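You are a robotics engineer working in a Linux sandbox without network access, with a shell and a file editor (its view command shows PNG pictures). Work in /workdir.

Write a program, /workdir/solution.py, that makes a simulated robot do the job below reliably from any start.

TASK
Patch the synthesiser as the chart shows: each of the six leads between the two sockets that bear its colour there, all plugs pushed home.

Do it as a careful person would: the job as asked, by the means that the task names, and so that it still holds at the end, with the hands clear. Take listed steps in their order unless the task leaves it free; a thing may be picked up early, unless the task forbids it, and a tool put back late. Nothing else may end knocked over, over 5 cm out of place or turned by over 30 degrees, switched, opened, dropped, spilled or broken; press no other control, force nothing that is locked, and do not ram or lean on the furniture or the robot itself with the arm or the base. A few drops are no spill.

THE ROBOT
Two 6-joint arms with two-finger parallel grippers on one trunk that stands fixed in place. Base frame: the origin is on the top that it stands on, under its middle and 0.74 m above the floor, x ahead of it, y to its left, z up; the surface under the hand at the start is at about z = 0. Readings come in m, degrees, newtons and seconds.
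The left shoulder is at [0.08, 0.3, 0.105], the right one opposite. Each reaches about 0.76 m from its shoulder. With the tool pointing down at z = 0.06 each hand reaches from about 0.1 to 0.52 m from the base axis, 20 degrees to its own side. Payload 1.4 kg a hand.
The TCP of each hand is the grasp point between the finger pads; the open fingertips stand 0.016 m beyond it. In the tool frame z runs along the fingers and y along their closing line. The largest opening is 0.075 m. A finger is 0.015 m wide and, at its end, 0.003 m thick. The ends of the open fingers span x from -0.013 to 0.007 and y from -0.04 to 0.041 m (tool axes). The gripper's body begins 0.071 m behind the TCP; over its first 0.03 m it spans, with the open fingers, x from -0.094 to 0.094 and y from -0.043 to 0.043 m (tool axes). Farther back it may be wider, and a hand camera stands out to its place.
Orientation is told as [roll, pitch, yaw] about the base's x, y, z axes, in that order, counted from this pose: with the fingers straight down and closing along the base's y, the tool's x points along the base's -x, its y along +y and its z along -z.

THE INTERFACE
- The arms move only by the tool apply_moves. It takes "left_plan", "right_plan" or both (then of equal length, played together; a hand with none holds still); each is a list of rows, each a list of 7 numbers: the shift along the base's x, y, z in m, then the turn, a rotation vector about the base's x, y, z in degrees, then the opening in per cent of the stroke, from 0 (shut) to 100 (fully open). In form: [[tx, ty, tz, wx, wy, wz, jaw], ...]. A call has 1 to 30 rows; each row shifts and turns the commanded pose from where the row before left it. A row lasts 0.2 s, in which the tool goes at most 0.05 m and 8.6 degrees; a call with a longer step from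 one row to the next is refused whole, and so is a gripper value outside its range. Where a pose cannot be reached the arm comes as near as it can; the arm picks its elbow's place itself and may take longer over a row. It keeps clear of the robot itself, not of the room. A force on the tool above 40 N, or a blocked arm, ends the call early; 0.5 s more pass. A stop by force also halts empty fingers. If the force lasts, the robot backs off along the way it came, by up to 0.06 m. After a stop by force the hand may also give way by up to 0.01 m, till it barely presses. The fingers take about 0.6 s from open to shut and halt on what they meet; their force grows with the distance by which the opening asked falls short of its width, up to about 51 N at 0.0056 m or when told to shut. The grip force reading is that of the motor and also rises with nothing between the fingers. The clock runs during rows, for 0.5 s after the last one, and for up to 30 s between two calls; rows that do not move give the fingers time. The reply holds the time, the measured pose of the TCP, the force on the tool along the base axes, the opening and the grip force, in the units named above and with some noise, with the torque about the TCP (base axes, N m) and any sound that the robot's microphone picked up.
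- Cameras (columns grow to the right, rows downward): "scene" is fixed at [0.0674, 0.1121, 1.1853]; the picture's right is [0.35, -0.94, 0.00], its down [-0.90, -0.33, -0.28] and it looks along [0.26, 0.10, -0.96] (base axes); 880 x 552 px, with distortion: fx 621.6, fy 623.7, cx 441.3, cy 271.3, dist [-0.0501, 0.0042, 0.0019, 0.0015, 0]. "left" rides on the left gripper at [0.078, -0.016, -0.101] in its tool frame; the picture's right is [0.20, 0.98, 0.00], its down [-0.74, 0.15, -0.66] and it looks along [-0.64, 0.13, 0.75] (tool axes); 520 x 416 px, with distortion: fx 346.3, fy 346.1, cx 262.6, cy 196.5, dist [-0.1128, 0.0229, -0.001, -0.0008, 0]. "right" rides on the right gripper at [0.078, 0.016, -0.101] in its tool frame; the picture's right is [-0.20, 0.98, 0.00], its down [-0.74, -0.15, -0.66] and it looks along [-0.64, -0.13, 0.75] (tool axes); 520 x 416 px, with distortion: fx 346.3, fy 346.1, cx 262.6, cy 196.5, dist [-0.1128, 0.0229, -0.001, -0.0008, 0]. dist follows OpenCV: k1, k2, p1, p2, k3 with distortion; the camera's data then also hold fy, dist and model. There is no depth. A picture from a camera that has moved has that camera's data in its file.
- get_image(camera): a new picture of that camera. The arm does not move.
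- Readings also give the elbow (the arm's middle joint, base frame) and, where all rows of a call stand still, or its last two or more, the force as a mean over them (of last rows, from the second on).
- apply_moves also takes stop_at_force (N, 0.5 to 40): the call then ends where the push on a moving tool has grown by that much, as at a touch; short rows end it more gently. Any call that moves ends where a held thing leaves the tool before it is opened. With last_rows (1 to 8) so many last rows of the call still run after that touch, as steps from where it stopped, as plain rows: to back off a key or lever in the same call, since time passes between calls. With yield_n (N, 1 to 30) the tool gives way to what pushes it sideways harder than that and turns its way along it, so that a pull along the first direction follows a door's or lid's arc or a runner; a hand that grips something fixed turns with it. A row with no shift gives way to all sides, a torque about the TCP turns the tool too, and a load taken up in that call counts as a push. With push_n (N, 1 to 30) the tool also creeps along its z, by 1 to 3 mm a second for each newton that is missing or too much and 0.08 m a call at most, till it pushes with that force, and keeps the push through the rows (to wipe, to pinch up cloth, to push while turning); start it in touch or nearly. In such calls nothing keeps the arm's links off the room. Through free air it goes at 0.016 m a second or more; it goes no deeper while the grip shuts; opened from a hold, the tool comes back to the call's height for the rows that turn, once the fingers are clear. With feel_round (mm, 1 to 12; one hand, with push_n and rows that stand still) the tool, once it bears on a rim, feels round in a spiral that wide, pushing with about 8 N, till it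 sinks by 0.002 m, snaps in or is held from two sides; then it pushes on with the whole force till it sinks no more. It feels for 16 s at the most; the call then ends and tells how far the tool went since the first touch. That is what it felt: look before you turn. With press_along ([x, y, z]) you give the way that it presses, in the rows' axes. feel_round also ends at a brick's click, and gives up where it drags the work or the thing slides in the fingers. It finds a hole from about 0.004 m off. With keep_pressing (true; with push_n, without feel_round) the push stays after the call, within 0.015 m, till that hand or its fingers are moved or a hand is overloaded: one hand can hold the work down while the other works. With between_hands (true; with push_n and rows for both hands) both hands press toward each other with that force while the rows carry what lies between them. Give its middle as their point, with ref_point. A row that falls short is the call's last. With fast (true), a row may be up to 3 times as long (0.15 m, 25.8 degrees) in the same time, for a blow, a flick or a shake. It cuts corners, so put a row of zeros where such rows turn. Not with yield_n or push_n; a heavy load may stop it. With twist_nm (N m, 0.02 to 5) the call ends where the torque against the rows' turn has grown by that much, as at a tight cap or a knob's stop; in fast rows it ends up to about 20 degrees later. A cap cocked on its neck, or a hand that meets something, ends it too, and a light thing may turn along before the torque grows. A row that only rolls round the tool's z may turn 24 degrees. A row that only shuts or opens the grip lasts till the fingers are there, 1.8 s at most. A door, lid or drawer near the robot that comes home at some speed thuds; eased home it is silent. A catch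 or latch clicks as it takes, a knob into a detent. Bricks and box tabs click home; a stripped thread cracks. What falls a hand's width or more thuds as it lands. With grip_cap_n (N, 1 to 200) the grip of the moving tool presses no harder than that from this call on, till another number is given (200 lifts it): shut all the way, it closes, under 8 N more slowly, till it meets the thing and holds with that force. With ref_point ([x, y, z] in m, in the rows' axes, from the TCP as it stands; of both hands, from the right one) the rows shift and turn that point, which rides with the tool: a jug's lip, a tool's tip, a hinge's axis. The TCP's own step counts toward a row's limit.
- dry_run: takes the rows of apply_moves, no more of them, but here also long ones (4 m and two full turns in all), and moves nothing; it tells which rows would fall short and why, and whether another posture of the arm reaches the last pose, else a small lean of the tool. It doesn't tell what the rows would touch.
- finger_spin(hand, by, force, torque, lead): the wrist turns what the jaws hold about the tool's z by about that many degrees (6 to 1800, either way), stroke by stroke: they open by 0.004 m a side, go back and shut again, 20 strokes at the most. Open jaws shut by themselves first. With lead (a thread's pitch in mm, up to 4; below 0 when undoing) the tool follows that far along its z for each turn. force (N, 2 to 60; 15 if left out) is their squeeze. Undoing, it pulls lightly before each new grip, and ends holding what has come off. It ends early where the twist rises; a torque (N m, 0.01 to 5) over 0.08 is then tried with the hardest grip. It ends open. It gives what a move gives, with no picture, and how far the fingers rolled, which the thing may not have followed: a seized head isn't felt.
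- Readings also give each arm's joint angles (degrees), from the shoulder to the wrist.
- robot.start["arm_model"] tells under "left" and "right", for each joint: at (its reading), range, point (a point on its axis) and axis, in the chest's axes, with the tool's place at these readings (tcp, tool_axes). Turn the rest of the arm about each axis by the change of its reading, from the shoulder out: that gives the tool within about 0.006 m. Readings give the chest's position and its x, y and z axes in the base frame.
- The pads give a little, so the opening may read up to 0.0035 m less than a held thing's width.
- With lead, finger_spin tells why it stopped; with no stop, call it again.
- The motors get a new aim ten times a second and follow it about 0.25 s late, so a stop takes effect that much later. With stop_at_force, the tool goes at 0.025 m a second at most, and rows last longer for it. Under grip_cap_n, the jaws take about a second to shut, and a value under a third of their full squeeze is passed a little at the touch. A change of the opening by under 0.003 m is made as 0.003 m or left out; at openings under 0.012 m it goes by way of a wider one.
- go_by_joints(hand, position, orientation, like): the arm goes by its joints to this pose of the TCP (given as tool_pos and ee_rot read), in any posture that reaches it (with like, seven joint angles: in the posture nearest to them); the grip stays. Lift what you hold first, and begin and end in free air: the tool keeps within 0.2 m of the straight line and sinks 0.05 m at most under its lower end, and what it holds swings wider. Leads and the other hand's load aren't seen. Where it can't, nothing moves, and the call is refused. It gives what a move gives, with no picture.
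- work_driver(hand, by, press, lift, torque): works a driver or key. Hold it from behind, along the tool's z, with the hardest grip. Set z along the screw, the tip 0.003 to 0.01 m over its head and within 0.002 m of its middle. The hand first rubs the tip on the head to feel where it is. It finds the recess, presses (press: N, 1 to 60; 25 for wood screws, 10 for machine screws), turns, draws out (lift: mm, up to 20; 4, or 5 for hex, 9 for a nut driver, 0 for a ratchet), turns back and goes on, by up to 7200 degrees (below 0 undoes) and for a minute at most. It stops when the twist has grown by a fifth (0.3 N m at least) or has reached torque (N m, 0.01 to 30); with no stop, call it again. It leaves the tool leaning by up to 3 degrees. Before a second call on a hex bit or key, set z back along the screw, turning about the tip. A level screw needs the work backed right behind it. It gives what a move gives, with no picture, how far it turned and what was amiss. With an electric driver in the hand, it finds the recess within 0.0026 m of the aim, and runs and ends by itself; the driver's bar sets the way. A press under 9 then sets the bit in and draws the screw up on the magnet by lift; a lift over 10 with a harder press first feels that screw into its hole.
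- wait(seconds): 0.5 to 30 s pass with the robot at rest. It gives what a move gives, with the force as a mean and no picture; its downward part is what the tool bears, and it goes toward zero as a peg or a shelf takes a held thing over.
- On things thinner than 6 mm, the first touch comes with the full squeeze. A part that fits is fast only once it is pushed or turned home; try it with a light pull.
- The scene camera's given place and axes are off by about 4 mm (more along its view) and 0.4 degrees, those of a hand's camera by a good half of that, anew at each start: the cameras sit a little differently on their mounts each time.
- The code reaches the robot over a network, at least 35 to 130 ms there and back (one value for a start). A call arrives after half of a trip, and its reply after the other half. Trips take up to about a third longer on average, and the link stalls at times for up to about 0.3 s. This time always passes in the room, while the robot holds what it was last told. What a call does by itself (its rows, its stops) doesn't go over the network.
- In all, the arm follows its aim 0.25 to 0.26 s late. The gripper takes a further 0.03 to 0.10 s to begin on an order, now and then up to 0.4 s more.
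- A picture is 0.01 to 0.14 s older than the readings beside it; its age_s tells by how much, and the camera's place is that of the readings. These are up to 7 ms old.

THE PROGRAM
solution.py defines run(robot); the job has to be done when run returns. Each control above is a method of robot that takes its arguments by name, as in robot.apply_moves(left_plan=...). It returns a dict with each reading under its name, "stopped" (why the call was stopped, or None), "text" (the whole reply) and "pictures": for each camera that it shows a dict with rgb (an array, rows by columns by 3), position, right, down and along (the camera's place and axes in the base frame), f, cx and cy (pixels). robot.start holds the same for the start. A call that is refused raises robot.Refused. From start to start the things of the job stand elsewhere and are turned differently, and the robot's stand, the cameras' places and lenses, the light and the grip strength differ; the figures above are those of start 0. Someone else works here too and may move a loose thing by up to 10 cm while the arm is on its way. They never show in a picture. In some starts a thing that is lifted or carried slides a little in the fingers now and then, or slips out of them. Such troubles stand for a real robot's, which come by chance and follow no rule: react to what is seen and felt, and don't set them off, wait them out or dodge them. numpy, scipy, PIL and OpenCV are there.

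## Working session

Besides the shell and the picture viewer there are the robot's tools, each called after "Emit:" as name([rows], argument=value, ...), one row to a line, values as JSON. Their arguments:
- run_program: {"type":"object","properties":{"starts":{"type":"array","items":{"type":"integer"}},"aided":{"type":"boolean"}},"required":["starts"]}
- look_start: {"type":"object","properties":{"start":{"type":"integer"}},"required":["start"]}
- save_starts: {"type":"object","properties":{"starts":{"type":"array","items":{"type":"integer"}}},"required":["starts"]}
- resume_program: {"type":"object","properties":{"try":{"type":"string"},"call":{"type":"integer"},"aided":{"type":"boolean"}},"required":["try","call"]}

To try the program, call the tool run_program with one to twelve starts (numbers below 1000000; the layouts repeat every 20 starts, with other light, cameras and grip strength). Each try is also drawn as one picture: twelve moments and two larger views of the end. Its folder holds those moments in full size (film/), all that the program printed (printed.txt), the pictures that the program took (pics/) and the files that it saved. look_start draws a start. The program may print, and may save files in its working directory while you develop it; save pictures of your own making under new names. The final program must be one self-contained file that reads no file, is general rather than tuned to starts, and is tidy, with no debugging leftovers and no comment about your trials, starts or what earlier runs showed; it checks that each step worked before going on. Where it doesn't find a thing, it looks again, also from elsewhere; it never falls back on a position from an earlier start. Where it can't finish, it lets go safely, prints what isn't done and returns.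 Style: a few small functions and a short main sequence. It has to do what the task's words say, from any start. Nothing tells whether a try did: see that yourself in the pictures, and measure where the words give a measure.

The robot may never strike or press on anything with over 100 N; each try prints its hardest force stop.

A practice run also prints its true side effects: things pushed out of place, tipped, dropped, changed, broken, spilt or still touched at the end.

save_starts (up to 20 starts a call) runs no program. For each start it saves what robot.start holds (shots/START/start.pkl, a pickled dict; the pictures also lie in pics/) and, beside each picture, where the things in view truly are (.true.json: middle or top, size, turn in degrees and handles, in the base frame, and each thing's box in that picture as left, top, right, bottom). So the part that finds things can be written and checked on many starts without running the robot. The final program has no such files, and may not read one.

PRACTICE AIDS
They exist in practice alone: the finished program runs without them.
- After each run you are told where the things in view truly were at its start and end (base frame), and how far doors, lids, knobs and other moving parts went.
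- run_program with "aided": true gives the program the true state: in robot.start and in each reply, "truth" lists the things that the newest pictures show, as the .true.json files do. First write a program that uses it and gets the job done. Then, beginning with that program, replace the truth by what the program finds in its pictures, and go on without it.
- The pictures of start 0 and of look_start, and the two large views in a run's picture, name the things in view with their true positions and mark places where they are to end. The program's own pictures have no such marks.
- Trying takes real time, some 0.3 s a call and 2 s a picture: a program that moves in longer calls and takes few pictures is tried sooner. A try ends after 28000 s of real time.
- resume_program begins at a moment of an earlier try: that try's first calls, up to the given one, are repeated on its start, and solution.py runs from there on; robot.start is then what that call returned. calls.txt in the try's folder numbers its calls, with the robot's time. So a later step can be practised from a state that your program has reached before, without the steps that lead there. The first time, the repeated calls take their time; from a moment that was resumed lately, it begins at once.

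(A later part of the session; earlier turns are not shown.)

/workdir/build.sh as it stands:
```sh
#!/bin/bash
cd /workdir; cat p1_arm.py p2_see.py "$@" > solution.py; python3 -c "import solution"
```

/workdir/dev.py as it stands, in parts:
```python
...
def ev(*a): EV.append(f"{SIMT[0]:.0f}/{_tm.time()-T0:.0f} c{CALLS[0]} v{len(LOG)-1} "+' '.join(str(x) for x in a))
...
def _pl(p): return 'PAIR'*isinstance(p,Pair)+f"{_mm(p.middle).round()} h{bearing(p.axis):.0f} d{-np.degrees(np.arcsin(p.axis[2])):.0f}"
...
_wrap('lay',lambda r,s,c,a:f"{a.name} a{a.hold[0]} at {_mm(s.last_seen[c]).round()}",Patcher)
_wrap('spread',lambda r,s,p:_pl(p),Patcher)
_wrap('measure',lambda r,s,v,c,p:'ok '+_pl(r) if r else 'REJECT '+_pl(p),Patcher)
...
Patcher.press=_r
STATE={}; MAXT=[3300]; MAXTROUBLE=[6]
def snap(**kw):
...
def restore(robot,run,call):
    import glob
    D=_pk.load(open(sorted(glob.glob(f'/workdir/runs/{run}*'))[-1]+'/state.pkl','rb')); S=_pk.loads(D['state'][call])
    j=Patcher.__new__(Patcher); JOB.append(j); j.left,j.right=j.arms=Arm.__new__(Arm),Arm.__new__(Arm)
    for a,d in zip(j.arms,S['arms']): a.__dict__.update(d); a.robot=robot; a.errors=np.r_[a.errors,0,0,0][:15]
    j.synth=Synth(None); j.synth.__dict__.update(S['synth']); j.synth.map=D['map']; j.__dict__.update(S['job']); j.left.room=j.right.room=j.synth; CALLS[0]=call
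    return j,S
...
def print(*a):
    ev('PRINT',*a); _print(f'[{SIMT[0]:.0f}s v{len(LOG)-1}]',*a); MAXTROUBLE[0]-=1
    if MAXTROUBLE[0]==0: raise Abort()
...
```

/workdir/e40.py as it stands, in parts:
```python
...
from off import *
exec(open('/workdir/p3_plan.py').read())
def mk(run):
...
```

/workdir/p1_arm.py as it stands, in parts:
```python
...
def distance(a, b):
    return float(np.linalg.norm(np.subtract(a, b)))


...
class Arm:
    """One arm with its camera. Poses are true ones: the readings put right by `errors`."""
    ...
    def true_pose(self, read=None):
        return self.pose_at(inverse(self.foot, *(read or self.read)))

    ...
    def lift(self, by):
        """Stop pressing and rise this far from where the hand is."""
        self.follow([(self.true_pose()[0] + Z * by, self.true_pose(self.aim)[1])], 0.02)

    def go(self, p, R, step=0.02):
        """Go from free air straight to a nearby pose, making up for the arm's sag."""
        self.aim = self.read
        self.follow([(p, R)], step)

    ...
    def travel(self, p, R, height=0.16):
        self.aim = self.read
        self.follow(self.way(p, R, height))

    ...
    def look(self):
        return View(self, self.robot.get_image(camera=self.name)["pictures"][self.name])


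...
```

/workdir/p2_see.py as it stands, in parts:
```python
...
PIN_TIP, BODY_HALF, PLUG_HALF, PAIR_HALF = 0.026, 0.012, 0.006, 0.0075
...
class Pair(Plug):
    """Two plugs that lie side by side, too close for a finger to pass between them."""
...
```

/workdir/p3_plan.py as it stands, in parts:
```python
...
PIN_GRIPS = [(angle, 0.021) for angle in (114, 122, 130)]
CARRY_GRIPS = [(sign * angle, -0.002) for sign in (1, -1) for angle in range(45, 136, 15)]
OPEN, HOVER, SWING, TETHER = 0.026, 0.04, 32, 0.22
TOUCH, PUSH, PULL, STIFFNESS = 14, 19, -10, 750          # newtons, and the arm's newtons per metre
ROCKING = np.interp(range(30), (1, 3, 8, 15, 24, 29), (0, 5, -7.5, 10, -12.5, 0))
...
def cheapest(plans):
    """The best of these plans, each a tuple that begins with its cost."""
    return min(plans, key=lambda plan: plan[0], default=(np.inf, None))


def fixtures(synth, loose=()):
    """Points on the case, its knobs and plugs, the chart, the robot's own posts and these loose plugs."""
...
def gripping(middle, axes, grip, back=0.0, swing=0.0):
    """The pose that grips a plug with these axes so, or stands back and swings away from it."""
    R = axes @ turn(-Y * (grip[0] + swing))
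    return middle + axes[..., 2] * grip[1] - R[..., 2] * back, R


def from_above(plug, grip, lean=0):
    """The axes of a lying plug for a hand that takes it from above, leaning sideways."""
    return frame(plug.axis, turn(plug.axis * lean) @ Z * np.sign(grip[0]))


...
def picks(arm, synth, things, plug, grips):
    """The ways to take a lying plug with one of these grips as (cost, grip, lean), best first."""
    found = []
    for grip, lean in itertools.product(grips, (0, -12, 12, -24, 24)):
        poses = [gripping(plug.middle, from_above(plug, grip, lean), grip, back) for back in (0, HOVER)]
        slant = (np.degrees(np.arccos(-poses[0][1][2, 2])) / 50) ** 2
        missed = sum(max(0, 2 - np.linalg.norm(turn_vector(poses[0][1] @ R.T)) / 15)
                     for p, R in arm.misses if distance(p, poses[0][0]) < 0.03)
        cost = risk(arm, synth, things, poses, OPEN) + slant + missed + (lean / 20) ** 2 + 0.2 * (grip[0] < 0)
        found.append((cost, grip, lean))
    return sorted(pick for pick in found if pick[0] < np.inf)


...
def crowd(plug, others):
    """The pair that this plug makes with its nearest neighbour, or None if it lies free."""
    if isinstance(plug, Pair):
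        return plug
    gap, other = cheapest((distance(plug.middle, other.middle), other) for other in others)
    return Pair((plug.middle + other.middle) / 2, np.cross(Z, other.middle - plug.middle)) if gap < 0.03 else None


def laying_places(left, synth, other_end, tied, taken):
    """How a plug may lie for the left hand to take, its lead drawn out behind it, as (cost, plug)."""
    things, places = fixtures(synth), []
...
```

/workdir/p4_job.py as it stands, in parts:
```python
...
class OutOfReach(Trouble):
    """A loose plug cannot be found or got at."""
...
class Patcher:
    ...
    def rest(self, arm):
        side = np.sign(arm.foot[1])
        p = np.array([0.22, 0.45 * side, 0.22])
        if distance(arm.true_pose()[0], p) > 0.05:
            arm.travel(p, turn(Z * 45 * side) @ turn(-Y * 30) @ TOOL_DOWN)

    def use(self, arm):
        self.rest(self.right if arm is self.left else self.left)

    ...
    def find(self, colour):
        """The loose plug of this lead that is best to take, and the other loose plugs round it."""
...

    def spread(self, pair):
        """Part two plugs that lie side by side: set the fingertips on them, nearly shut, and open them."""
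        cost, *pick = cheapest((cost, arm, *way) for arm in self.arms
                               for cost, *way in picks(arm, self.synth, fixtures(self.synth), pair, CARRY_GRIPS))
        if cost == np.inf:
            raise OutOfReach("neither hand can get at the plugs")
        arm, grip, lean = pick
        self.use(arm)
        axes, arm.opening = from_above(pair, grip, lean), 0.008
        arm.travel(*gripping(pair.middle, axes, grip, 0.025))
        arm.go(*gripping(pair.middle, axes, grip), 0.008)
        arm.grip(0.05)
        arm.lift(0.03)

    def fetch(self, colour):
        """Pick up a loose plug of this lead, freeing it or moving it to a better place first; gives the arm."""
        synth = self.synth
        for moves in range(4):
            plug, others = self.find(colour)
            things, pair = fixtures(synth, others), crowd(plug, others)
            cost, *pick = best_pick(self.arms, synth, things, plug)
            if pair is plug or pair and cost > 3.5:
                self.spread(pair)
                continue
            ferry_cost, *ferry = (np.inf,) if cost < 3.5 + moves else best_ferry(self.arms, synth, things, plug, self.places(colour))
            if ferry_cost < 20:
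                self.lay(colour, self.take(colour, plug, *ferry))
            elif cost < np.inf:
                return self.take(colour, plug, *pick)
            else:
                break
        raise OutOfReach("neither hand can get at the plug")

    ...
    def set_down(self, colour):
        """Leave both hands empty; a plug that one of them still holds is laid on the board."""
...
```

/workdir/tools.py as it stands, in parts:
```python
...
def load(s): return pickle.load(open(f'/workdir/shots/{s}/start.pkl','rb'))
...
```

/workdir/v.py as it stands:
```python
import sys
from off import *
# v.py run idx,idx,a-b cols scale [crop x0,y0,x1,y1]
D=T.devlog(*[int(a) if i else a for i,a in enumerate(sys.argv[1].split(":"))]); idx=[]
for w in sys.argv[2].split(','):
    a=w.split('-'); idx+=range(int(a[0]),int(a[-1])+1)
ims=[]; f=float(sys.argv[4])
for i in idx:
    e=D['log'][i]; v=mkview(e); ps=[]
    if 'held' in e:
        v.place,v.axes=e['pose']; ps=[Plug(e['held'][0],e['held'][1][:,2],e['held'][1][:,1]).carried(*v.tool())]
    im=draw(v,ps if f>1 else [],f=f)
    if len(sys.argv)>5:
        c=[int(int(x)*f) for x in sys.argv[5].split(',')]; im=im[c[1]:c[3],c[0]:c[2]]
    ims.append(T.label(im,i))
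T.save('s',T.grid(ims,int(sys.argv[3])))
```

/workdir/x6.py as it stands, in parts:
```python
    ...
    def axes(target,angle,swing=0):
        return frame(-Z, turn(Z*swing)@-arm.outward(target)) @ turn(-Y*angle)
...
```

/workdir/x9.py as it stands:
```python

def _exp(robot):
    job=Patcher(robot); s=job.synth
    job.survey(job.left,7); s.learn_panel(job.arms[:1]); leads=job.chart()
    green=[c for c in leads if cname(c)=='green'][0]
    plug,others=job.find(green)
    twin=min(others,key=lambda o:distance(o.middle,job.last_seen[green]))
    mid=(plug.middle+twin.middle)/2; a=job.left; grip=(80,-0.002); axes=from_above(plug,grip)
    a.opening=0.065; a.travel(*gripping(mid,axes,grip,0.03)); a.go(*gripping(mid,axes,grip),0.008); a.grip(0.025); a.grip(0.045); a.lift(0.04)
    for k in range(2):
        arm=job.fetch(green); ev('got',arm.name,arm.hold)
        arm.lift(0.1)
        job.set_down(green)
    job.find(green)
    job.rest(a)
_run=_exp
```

```bash
cd /workdir && sed -n 44,54p runs/045_start3/calls.txt | cut -c1-260; ls runs/045_start3/film
```

```text
44 129.9 s apply_moves
45 133.7 s apply_moves
46 133.8 s get_image
47 144.2 s apply_moves
48 146.2 s apply_moves
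49 147.6 s apply_moves
50 149.4 s apply_moves
51 155.8 s apply_moves
52 155.9 s get_image
53 166.1 s apply_moves
54 169.5 s apply_moves
00_0s.png
01_23s.png
02_36s.png
03_61s.png
04_80s.png
05_100s.png
06_114s.png
07_144s.png
08_166s.png
09_204s.png
10_230s.png
11_258s.png
```

View /workdir/tmp/s.png

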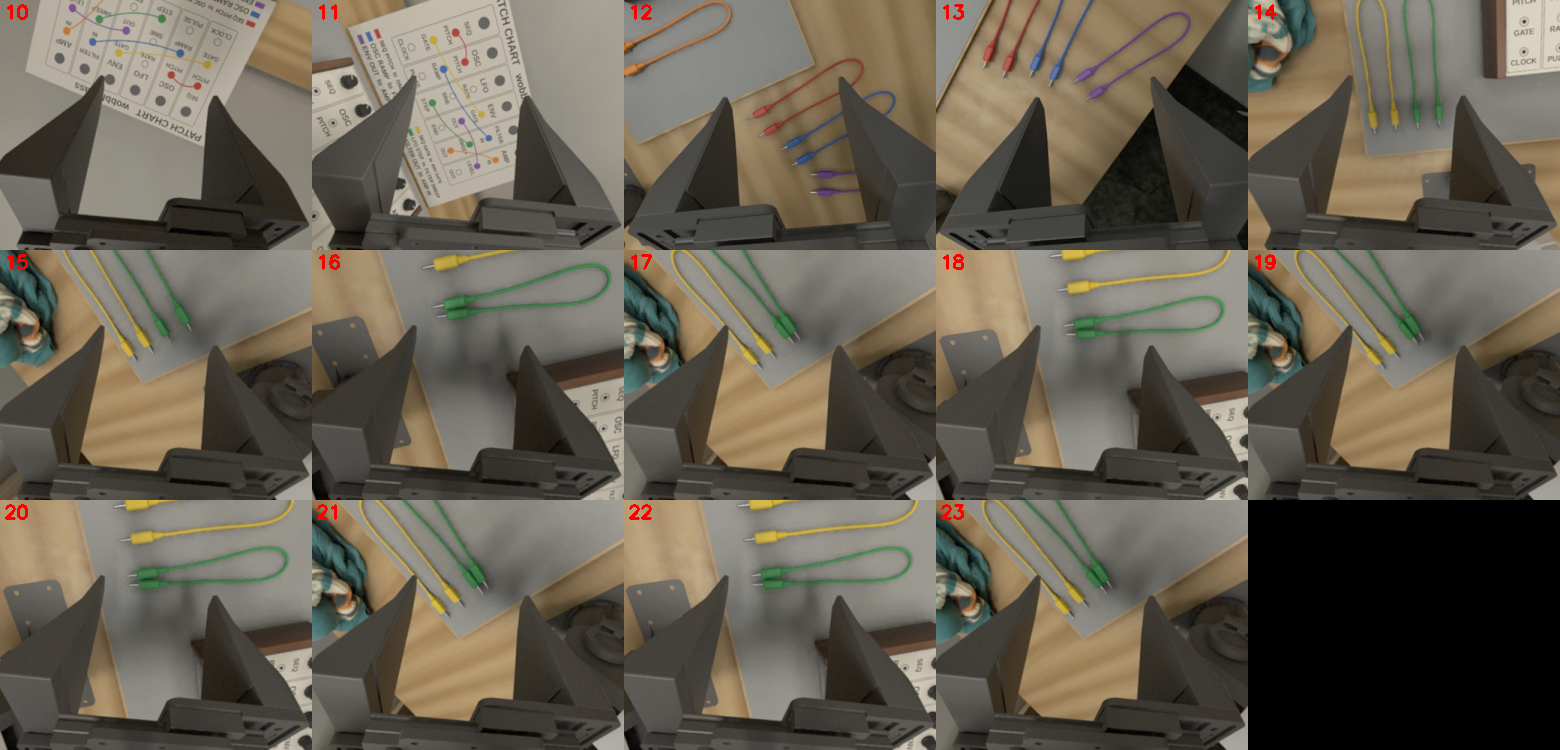

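```bash
cd /workdir && python3 - <<'EOF'
import re,glob,numpy as np
rows=[]
for f in glob.glob('runs/044*/ev.txt'):
    acc=None
    for l in open(f):
        w=l.split()
        if len(w)<5: continue
        if w[3]=='-----': acc=np.zeros(3);n=0
        if w[3]=='refit' and w[4][1:]=='L' and acc is not None:
            d=np.array([float(x) for x in re.search(r'd\[([^\]]*)\]',l).group(1).split()]); acc+=d; n+=1
        if w[3]=='take' and acc is not None: rows.append(np.r_[acc,n,w[4]=='left']); acc=None
r=np.array(rows); 
for a in (0,1):
    q=r[(r[:,4]==a)&(r[:,3]<=3)]; print(a,len(q),q[:,:3].mean(0).round(1),q[:,:3].std(0).round(1),np.percentile(abs(q[:,1]),[50,80,95]))
EOF
```

```text
0 14 [-0.  -0.1  0.3] [0.7 3.7 1.9] [1.15 2.46 6.33]
1 52 [-0.1  0.  -1.1] [1.2 1.4 2.5] [0.95 1.7  3.19]
```

```bash
cd /workdir && python3 - <<'EOF'
import re
p=open('p3_plan.py').read()
p=p.replace('''    gap, other = cheapest((distance(plug.middle, other.middle), other) for other in others)
    return Pair((plug.middle + other.middle) / 2, np.cross(Z, other.middle - plug.middle)) if gap < 0.03 else None
''','''    gap, other = cheapest((distance(plug.middle, other.middle), other) for other in others)
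    if gap > 0.03:
        return None
    flat = plug.axes[:, 1]
    return Pair(plug.middle + flat * PAIR_HALF * np.sign(flat @ (other.middle - plug.middle)), plug.axis)
''')
p=p.replace('''CARRY_GRIPS = [(sign * angle, -0.002) for sign in (1, -1) for angle in range(45, 136, 15)]
''','''CARRY_GRIPS = [(sign * angle, -0.002) for sign in (1, -1) for angle in range(45, 136, 15)]
PARTING_GRIPS = [(sign * angle, 0.021) for sign in (1, -1) for angle in range(75, 136, 15)]
''')
open('p3_plan.py','w').write(p)
p=open('p4_job.py').read()
a=p.index('    def spread(self'); b=p.index('    def fetch(self')
p=p[:a]+'''    def spread(self, pair, aside):
        """Part two plugs that lie side by side: put the shut fingers between their pins and open them."""
        cost, *pick = cheapest((cost, arm, *way) for arm in self.arms
                               for cost, *way in picks(arm, self.synth, fixtures(self.synth), pair, PARTING_GRIPS))
        if cost == np.inf:
            raise OutOfReach("neither hand can get at the plugs")
        arm, grip, lean = pick
        self.use(arm)
        middle, axes, arm.opening = pair.middle + pair.axes[:, 1] * aside, from_above(pair, grip, lean), 0.001
        arm.travel(*gripping(middle, axes, grip, 0.03))
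        arm.go(*gripping(middle, axes, grip, 0.012))
        arm.go(*gripping(middle - Z * 0.003, axes, grip), 0.008)
        arm.grip(0.05)
        arm.lift(0.03)

'''+p[b:]
p=p.replace('''        for moves in range(4):
            plug, others''','''        for moves, aside in enumerate((0, 0.003, -0.003, 0)):
            plug, others''').replace("self.spread(pair)","self.spread(pair, aside)")
open('p4_job.py','w').write(p)
p=open('dev.py').read().replace("lambda r,s,p:_pl(p),Patcher","lambda r,s,p,a:_pl(p),Patcher"); open('dev.py','w').write(p)
EOF
./build.sh p3_plan.py p4_job.py dev.py x9.py
```

```text
(no output)
```

Emit:
run_program(starts=[3,7], aided=true)

```text
start 3: the program ran to its end; ended at 266 s after 83 calls; force stops 0; side effects: none; picture: runs/046_start3/film.png
truly, at the start (base frame, m): red lead middle [0.469, -0.249, 0.003]; red plug middle [0.36, -0.244, 0.006], turned 97.0 degrees; red plug middle [0.364, -0.279, 0.006], turned 97.0 degrees; yellow lead middle [0.31, 0.45, 0.012]; yellow plug middle [0.203, 0.467, 0.015], turned 90.0 degrees; yellow plug middle [0.203, 0.433, 0.015], turned 90.0 degrees; blue lead middle [0.499, -0.32, 0.003]; blue plug middle [0.391, -0.316, 0.006], turned 97.0 degrees; blue plug middle [0.395, -0.351, 0.006], turned 97.0 degrees; green lead middle [0.31, 0.38, 0.012]; green plug middle [0.203, 0.397, 0.015], turned 90.0 degrees; purple lead middle [0.511, -0.45, 0.003]; purple plug middle [0.419, -0.392, 0.006], turned 67.0 degrees; purple plug middle [0.406, -0.425, 0.006], turned 67.0 degrees; orange lead middle [0.31, -0.08, 0.012]; orange plug middle [0.203, -0.063, 0.015], turned 90.0 degrees
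truly, at the end (base frame, m): red lead middle [0.469, -0.249, 0.003]; red plug middle [0.36, -0.244, 0.006], turned 97.0 degrees; red plug middle [0.364, -0.279, 0.006], turned 97.0 degrees; yellow lead middle [0.31, 0.45, 0.011]; yellow plug middle [0.203, 0.467, 0.015], turned 90.0 degrees; yellow plug middle [0.203, 0.433, 0.015], turned 90.0 degrees; blue lead middle [0.499, -0.32, 0.003]; blue plug middle [0.391, -0.316, 0.006], turned 97.0 degrees; blue plug middle [0.395, -0.351, 0.006], turned 97.0 degrees; green lead middle [0.306, 0.379, 0.012]; green plug middle [0.199, 0.391, 0.015], turned 93.0 degrees; green plug middle [0.2, 0.376, 0.015], turned 84.0 degrees; purple lead middle [0.511, -0.45, 0.003]; purple plug middle [0.419, -0.392, 0.006], turned 67.0 degrees; purple plug middle [0.406, -0.425, 0.006], turned 67.0 degrees; orange lead middle [0.31, -0.08, 0.011]
 line 1619, in run
    try: _run(_Robot(robot))
         ~~~~^^^^^^^^^^^^^^^
  File "solution.py", line 1638, in _exp
    arm=job.fetch(green); ev('got',arm.name,arm.hold)
  File "solution.py", line 1604, in _p
    snap(colour=c); ev('----- start',cname(c)); return _fetch(s,c)
                                                       ~~~~~~^^^^^
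  File "solution.py", line 1303, in fetch
    raise OutOfReach("neither hand can get at the plug")
<run_path>.OutOfReach: neither hand can get at the plug

plugged 0 views 24 calls 83 real 220

start 7: the program ran to its end; ended at 254 s after 80 calls; force stops 0; side effects: none; picture: runs/046_start7/film.png
truly, at the start (base frame, m): red lead middle [0.498, -0.306, 0.003]; red plug middle [0.391, -0.286, 0.006], turned 89.0 degrees; red plug middle [0.39, -0.321, 0.006], turned 89.0 degrees; yellow lead middle [0.337, 0.403, 0.012]; yellow plug middle [0.229, 0.418, 0.015], turned 91.0 degrees; yellow plug middle [0.23, 0.383, 0.015], turned 91.0 degrees; blue lead middle [0.629, -0.351, 0.003]; blue plug middle [0.521, -0.363, 0.006], turned 106.0 degrees; blue plug middle [0.531, -0.397, 0.006], turned 106.0 degrees; green lead middle [0.338, 0.333, 0.012]; green plug middle [0.23, 0.348, 0.015], turned 91.0 degrees; green plug middle [0.231, 0.313, 0.015], turned 91.0 degrees; purple lead middle [0.549, -0.429, 0.003]; purple plug middle [0.447, -0.465, 0.006], turned 119.0 degrees; purple plug middle [0.463, -0.495, 0.006], turned 118.0 degrees; orange lead middle [0.346, -0.127, 0.012]
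truly, at the end (base frame, m): red lead middle [0.498, -0.306, 0.003]; red plug middle [0.391, -0.286, 0.006], turned 89.0 degrees; red plug middle [0.39, -0.321, 0.006], turned 89.0 degrees; yellow lead middle [0.337, 0.403, 0.012]; yellow plug middle [0.229, 0.418, 0.015], turned 91.0 degrees; yellow plug middle [0.23, 0.383, 0.015], turned 91.0 degrees; blue lead middle [0.629, -0.351, 0.003]; blue plug middle [0.521, -0.363, 0.006], turned 106.0 degrees; blue plug middle [0.531, -0.397, 0.006], turned 106.0 degrees; green lead middle [0.335, 0.331, 0.012]; green plug middle [0.228, 0.338, 0.015], turned 95.0 degrees; green plug middle [0.228, 0.32, 0.015], turned 87.0 degrees; purple lead middle [0.549, -0.429, 0.003]; purple plug middle [0.447, -0.465, 0.006], turned 119.0 degrees; purple plug middle [0.463, -0.495, 0.006], turned 118.0 degrees; orange lead middle [0.346, -0.127, 0.012]
 line 1619, in run
    try: _run(_Robot(robot))
         ~~~~^^^^^^^^^^^^^^^
  File "solution.py", line 1638, in _exp
    arm=job.fetch(green); ev('got',arm.name,arm.hold)
  File "solution.py", line 1604, in _p
    snap(colour=c); ev('----- start',cname(c)); return _fetch(s,c)
                                                       ~~~~~~^^^^^
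  File "solution.py", line 1303, in fetch
    raise OutOfReach("neither hand can get at the plug")
<run_path>.OutOfReach: neither hand can get at the plug

plugged 0 views 22 calls 80 real 209
```

```bash
cd /workdir && grep -n -- "-----" runs/046_start3/ev.txt; cat > x10.py <<'EOF'

def _exp(robot):
    job,S=restore(robot,'046_start3',int(_pk.load(open('/workdir/runs/046_start3/state.pkl','rb'))['state'].keys().__iter__().__next__()))
    s=job.synth; green=S['colour']
    g=Arm.grip
    def gg(a,o,*k):
        a.look(); ev('before',a.width,a.force,a.true_pose()[0]); g(a,o,*k); ev('after',a.width,a.force,a.true_pose()[0]); a.look()
    Arm.grip=gg
    plug,others=job.find(green)
    job.spread(plug,0); job.left.look()
_run=_exp
EOF
./build.sh p3_plan.py p4_job.py dev.py x10.py
```

```text
17:112/94 c41 v15 ----- start green
```

Emit:
resume_program(try="046_start3", call=41, aided=true)

```text
start 3: the program ran to its end; ended at 151 s after 13 calls; force stops 0; side effects: none; picture: runs/047_start3/film.png
truly, at the start (base frame, m): red lead middle [0.469, -0.249, 0.003]; red plug middle [0.36, -0.244, 0.006], turned 97.0 degrees; red plug middle [0.364, -0.279, 0.006], turned 97.0 degrees; yellow lead middle [0.31, 0.45, 0.012]; yellow plug middle [0.203, 0.467, 0.015], turned 90.0 degrees; yellow plug middle [0.203, 0.433, 0.015], turned 90.0 degrees; blue lead middle [0.499, -0.32, 0.003]; blue plug middle [0.391, -0.316, 0.006], turned 97.0 degrees; blue plug middle [0.395, -0.351, 0.006], turned 97.0 degrees; green lead middle [0.31, 0.38, 0.012]; green plug middle [0.203, 0.397, 0.015], turned 90.0 degrees; purple lead middle [0.511, -0.45, 0.003]; purple plug middle [0.419, -0.392, 0.006], turned 67.0 degrees; purple plug middle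 [0.406, -0.425, 0.006], turned 67.0 degrees; orange lead middle [0.31, -0.08, 0.012]; orange plug middle [0.203, -0.063, 0.015], turned 90.0 degrees
truly, at the end (base frame, m): red lead middle [0.469, -0.249, 0.003]; red plug middle [0.36, -0.244, 0.006], turned 97.0 degrees; red plug middle [0.364, -0.279, 0.006], turned 97.0 degrees; yellow lead middle [0.31, 0.45, 0.012]; yellow plug middle [0.203, 0.467, 0.015], turned 90.0 degrees; yellow plug middle [0.203, 0.433, 0.015], turned 90.0 degrees; blue lead middle [0.499, -0.32, 0.003]; blue plug middle [0.391, -0.316, 0.006], turned 97.0 degrees; blue plug middle [0.395, -0.351, 0.006], turned 97.0 degrees; green lead middle [0.309, 0.381, 0.012]; green plug middle [0.202, 0.39, 0.015], turned 91.0 degrees; green plug middle [0.203, 0.376, 0.015], turned 85.0 degrees; purple lead middle [0.511, -0.45, 0.003]; purple plug middle [0.419, -0.392, 0.006], turned 67.0 degrees; purple plug middle [0.406, -0.425, 0.006], turned 67.0 degrees; orange lead middle [0.31, -0.08, 0.012]
plugged 0 views 5 calls 54 real 89
```

```bash
cd /workdir && cut -c1-170 runs/047_start3/ev.txt | tail -6; python3 v.py 047 2-4 3 1.1
```

```text
134/76 c46 v1 fit_loose_plug PAIR[206. 387.  15.] h178 d-1 m0.82
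134/78 c46 v1 fit_loose_plug PAIR[206. 387.  15.] h178 d-1 m0.82
134/78 c46 v1 measure ok PAIR[206. 387.  15.] h178 d-1
147/86 c50 v2 before 0.0 [2.5, -2.5, 17.5] [0.1895 0.3891 0.0266]
149/87 c51 v2 after 0.0504 [1.1, 0.4, 0.4] [0.1883 0.3888 0.0277]
150/89 c53 v3 spread PAIR[206. 387.  15.] h178 d-1
```

View /workdir/tmp/s.png

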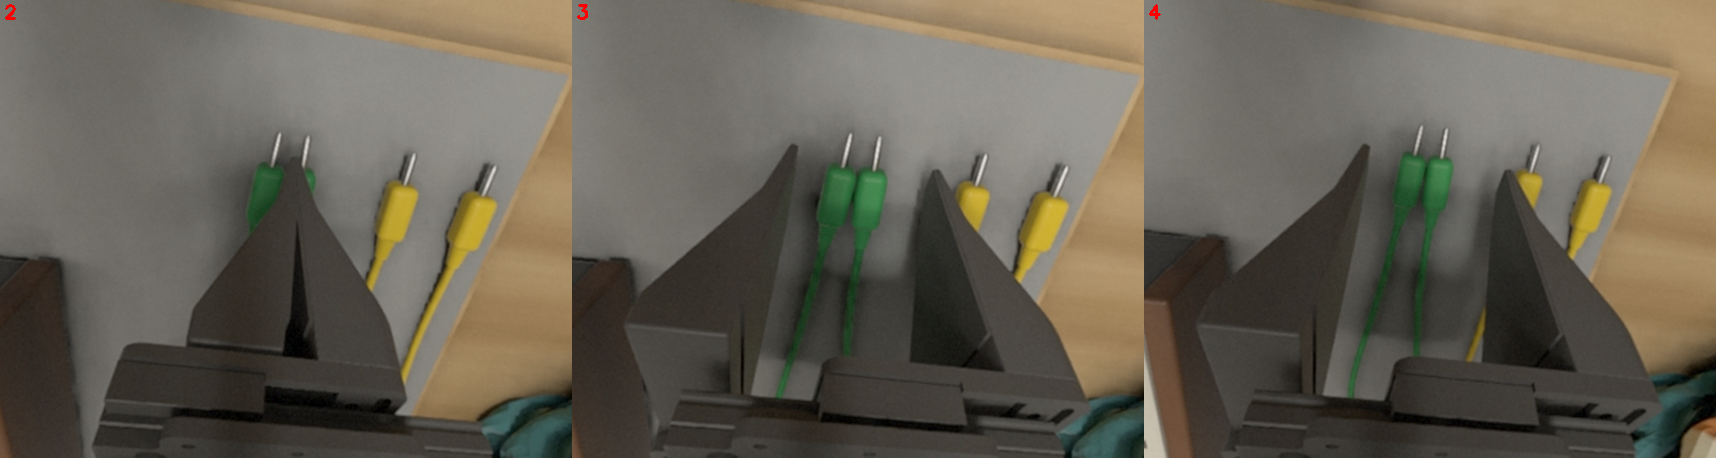

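```bash
cd /workdir && sed -i 's/^PARTING_GRIPS = .*/PARTING_GRIPS = [(angle, 0.024) for angle in (122, 130, -100, -115)]/' p3_plan.py && python3 - <<'EOF'
p=open('/workdir/x10.py').read().replace("job.spread(plug,0); job.left.look()","""job.spread(plug,0); job.left.look(); Arm.grip=g
    for k in range(2):
        arm=job.fetch(green); ev('got',arm.name,arm.hold)
        arm.lift(0.1)
        job.set_down(green)
    job.find(green)
    job.rest(job.left)""")
open('/workdir/x10.py','w').write(p)
EOF
./build.sh p3_plan.py p4_job.py dev.py x10.py
```

```text
(no output)
```

Emit:
resume_program(try="046_start3", call=41, aided=true)

```text
start 3: the program ran to its end; ended at 133 s after 5 calls; force stops 0; side effects: none; picture: runs/048_start3/film.png
truly, at the start (base frame, m): red lead middle [0.469, -0.249, 0.003]; red plug middle [0.36, -0.244, 0.006], turned 97.0 degrees; red plug middle [0.364, -0.279, 0.006], turned 97.0 degrees; yellow lead middle [0.31, 0.45, 0.012]; yellow plug middle [0.203, 0.467, 0.015], turned 90.0 degrees; yellow plug middle [0.203, 0.433, 0.015], turned 90.0 degrees; blue lead middle [0.499, -0.32, 0.003]; blue plug middle [0.391, -0.316, 0.006], turned 97.0 degrees; blue plug middle [0.395, -0.351, 0.006], turned 97.0 degrees; green lead middle [0.31, 0.38, 0.012]; green plug middle [0.203, 0.397, 0.015], turned 90.0 degrees; purple lead middle [0.511, -0.45, 0.003]; purple plug middle [0.419, -0.392, 0.006], turned 67.0 degrees; purple plug middle [0.406, -0.425, 0.006], turned 67.0 degrees; orange lead middle [0.31, -0.08, 0.012]; orange plug middle [0.203, -0.063, 0.015], turned 90.0 degrees
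truly, at the end (base frame, m): red lead middle [0.469, -0.249, 0.003]; red plug middle [0.36, -0.244, 0.006], turned 97.0 degrees; red plug middle [0.364, -0.279, 0.006], turned 97.0 degrees; yellow lead middle [0.31, 0.45, 0.012]; yellow plug middle [0.203, 0.467, 0.015], turned 90.0 degrees; yellow plug middle [0.203, 0.433, 0.015], turned 90.0 degrees; blue lead middle [0.499, -0.32, 0.003]; blue plug middle [0.391, -0.316, 0.006], turned 97.0 degrees; blue plug middle [0.395, -0.351, 0.006], turned 97.0 degrees; green lead middle [0.31, 0.381, 0.012]; green plug middle [0.203, 0.39, 0.015], turned 91.0 degrees; green plug middle [0.203, 0.376, 0.015], turned 85.0 degrees; purple lead middle [0.511, -0.45, 0.003]; purple plug middle [0.419, -0.392, 0.006], turned 67.0 degrees; purple plug middle [0.406, -0.425, 0.006], turned 67.0 degrees; orange lead middle [0.31, -0.08, 0.012]
Traceback (most recent call last):
  File "solution.py", line 1619, in run
    try: _run(_Robot(robot))
         ~~~~^^^^^^^^^^^^^^^
  File "solution.py", line 1637, in _exp
    job.spread(plug,0); job.left.look(); Arm.grip=g
    ~~~~~~~~~~^^^^^^^^
  File "solution.py", line 1546, in g
    r=f(*a,**k); t=fmt(r,*a,**k)
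  File "solution.py", line 1276, in spread
    raise OutOfReach("neither hand can get at the plugs")
<run_path>.OutOfReach: neither hand can get at the plugs

plugged 0 views 2 calls 46 real 18
```

```bash
cd /workdir && python3 - <<'EOF'
p=open('p3_plan.py').read()
import re
p=re.sub(r'PARTING_GRIPS = .*','PARTING_GRIPS = [(122, 0.024), (105, 0.026), (-100, 0.024), (-115, 0.024), (65, -0.028), (-55, -0.028)]',p)
p=p.replace("if distance(p, poses[0][0]) < 0.03)","if distance(p, poses[0][0]) < 0.02)")
open('p3_plan.py','w').write(p)
p=open('p4_job.py').read()
p=p.replace('''    def spread(self, pair, aside):
        """Part two plugs that lie side by side: put the shut fingers between their pins and open them."""''','''    def spread(self, pair):
        """Part two plugs that lie side by side: put the shut fingers between their pins or tails and open them."""''')
p=p.replace('''        middle, axes, arm.opening = pair.middle + pair.axes[:, 1] * aside, from_above(pair, grip, lean), 0.001
        arm.travel(*gripping(middle, axes, grip, 0.03))
        arm.go(*gripping(middle, axes, grip, 0.012))
        arm.go(*gripping(middle - Z * 0.003, axes, grip), 0.008)
        arm.grip(0.05)
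''','''        axes, arm.opening = from_above(pair, grip, lean), 0.001
        arm.misses.append(gripping(pair.middle, axes, grip))          # if this does not part them, another way may
        arm.travel(*gripping(pair.middle, axes, grip, 0.03))
        arm.go(*gripping(pair.middle, axes, grip, 0.012))
        arm.go(*gripping(pair.middle - Z * 0.003, axes, grip), 0.008)
        arm.grip(0.05)
''')
p=p.replace("for moves, aside in enumerate((0, 0.003, -0.003, 0)):","for moves in range(4):").replace("self.spread(pair, aside)","self.spread(pair)")
open('p4_job.py','w').write(p)
p=open('dev.py').read().replace("lambda r,s,p,a:_pl(p),Patcher","lambda r,s,p:_pl(p),Patcher"); open('dev.py','w').write(p)
p=open('x10.py').read().replace("job.spread(plug,0)","job.spread(plug)"); open('x10.py','w').write(p)
EOF
./build.sh p3_plan.py p4_job.py dev.py x10.py
```

```text
(no output)
```

Emit:
resume_program(try="046_start3", call=41, aided=true)

```text
start 3: the program ran to its end; ended at 277 s after 58 calls; force stops 0; side effects: none; picture: runs/049_start3/film.png
truly, at the start (base frame, m): red lead middle [0.469, -0.249, 0.003]; red plug middle [0.36, -0.244, 0.006], turned 97.0 degrees; red plug middle [0.364, -0.279, 0.006], turned 97.0 degrees; yellow lead middle [0.31, 0.45, 0.012]; yellow plug middle [0.203, 0.467, 0.015], turned 90.0 degrees; yellow plug middle [0.203, 0.433, 0.015], turned 90.0 degrees; blue lead middle [0.499, -0.32, 0.003]; blue plug middle [0.391, -0.316, 0.006], turned 97.0 degrees; blue plug middle [0.395, -0.351, 0.006], turned 97.0 degrees; green lead middle [0.31, 0.38, 0.012]; green plug middle [0.203, 0.397, 0.015], turned 90.0 degrees; purple lead middle [0.511, -0.45, 0.003]; purple plug middle [0.419, -0.392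, 0.006], turned 67.0 degrees; purple plug middle [0.406, -0.425, 0.006], turned 67.0 degrees; orange lead middle [0.31, -0.08, 0.012]; orange plug middle [0.203, -0.063, 0.015], turned 90.0 degrees
truly, at the end (base frame, m): red lead middle [0.469, -0.249, 0.003]; red plug middle [0.36, -0.244, 0.006], turned 97.0 degrees; red plug middle [0.364, -0.279, 0.006], turned 97.0 degrees; yellow lead middle [0.31, 0.45, 0.012]; yellow plug middle [0.203, 0.468, 0.015], turned 90.0 degrees; yellow plug middle [0.203, 0.433, 0.015], turned 90.0 degrees; blue lead middle [0.499, -0.32, 0.003]; blue plug middle [0.391, -0.316, 0.006], turned 97.0 degrees; blue plug middle [0.395, -0.351, 0.006], turned 97.0 degrees; green lead middle [0.319, 0.463, 0.014]; green plug middle [0.205, 0.409, 0.016], turned 117.0 degrees; green plug middle [0.36, 0.345, 0.015], turned -167.0 degrees; purple lead middle [0.511, -0.45, 0.003]; purple plug middle [0.419, -0.392, 0.006], turned 67.0 degrees; purple plug middle [0.406, -0.425, 0.006], turned 67.0 degrees; orange lead middle [0.31, -0.08, 0.012]
plugged 0 views 15 calls 99 real 187
```

```bash
cd /workdir && grep -v "loose_plugs [ryobp]\|fit_loose" runs/049_start3/ev.txt | cut -c1-150 | tail -28; python3 v.py 049 2-14 5 0.62
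```

```text
133/16 c46 v1 loose_plugs green PAIR[206. 388.  14.] h174 d2
133/18 c46 v1 measure ok PAIR[206. 388.  15.] h178 d-1
146/27 c50 v2 before 0.0 [7.9, 0.5, 7.1] [0.2365 0.3865 0.0176]
148/28 c51 v2 after 0.0504 [1.0, 0.7, 0.7] [0.2348 0.3861 0.0185]
150/31 c53 v3 spread PAIR[206. 388.  15.] h178 d-1
150/32 c54 v4 ----- start green
156/39 c56 v5 loose_plugs green [206. 422.  18.] h177 d15; [204. 354.  15.] h-177 d3
169/47 c59 v6 loose_plugs green [204. 355.  15.] h178 d2; [206. 421.  16.] h174 d-1
169/49 c59 v6 measure ok [204. 354.  16.] h-179 d-2
181/58 c63 v7 refit lL d[-0.6  3.4  2.4] t5 m0.91 [202. 351.  16.] h-176 d3 err[-1. -2.  1.] T90/182 q[ 29  22  19  83 -13  39]
185/61 c65 v8 refit lL d[-0.1 -2.2 -0.4] t3 m0.92 [202. 353.  16.] h-180 d3 err[-2. -4.  1.] T90/182 q[13  5 34 68  3 11]
190/65 c68 v8 grip left w0.0109
192/68 c69 v8 take left a70 l0 w0.0109
192/68 c69 v8 got left (70, -0.002)
210/102 c75 v8 lay left a70 at [358. 353.  15.]
210/102 c75 v8 ----- start green
213/107 c77 v9 loose_plugs green [363. 352.  17.] h-76 d10; [209. 417.  15.] h-153 d-1
221/113 c79 v10 loose_plugs green [363. 350.  16.] h-72 d7
221/115 c79 v10 measure ok [363. 351.  16.] h-75 d3
230/121 c82 v11 refit lL d[-0.2 -3.3  0.9] t3 m0.92 [360. 349.  16.] h-77 d6 err[ 1. -1. -3.] T87/-76 q[ 35  19  18  64 -26 -65]
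234/126 c84 v12 refit lL d[-0.2  1.3 -1.1] t5 m0.91 [361. 350.  16.] h-79 d10 err[ 1.  0. -4.] T87/-76 q[ 13   9  23  58   6 -87]
240/131 c87 v12 grip left w0.0109
241/135 c88 v12 take left a90 l0 w0.0109
241/135 c88 v12 got left (90, -0.002)
258/164 c94 v12 lay left a90 at [358. 353.  15.]
261/171 c96 v13 loose_plugs green [361. 351.  17.] h-76 d11; [210. 414.  15.] h-152 d-1
270/181 c98 v14 loose_plugs green [362. 349.  16.] h-73 d7
270/183 c98 v14 measure ok [362. 350.  16.] h-76 d3
```

View /workdir/tmp/s.png

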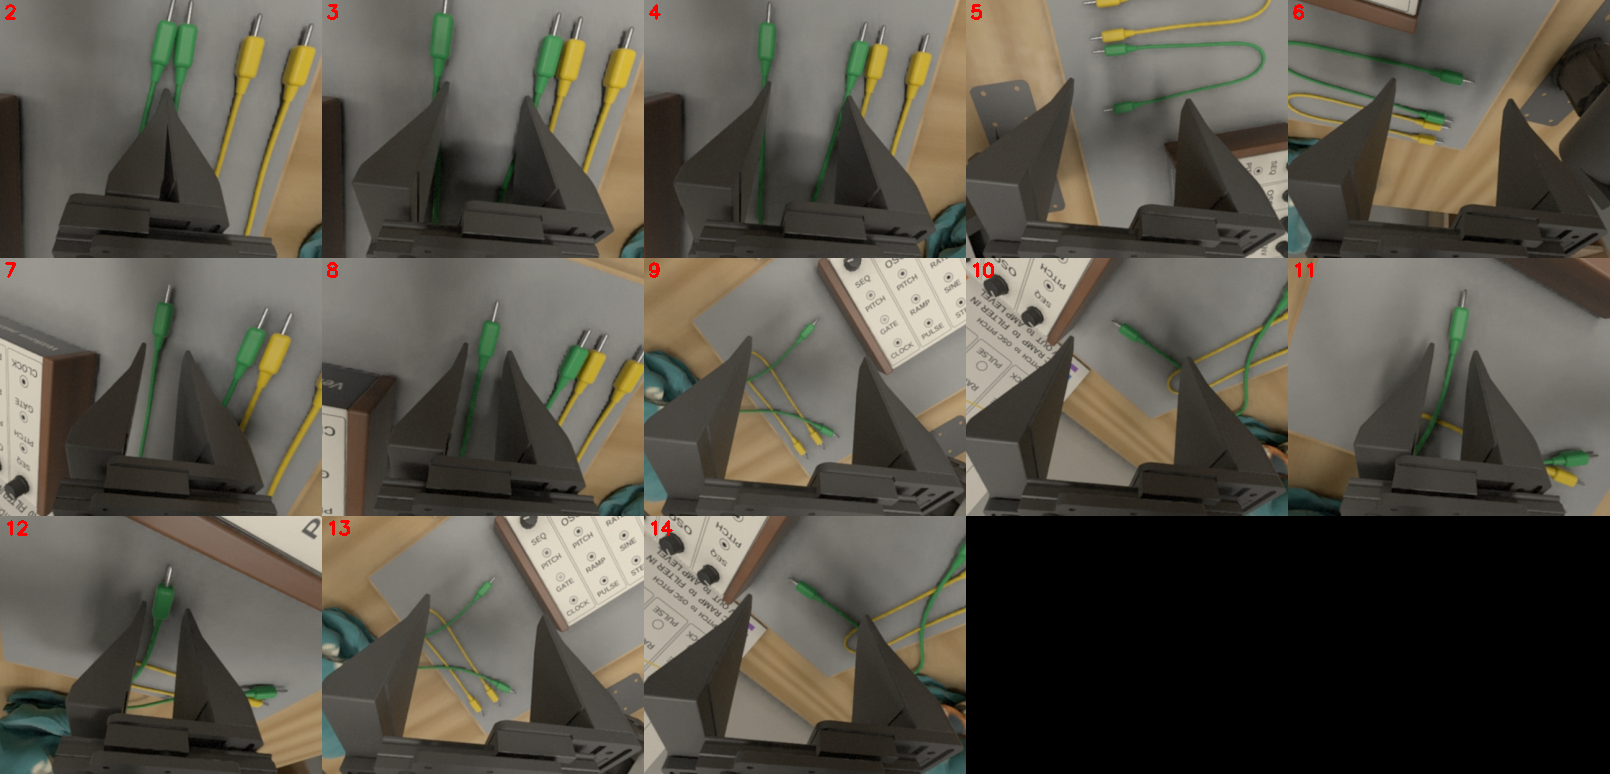

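```bash
cd /workdir && sed -i 's/        arm.grip(0.05)/        arm.grip(0.03)/' p4_job.py && sed -i 's/MAXT=\[3300\]/MAXT=[5400]/' dev.py && ./build.sh p3_plan.py p4_job.py dev.py
```

```text
(no output)
```

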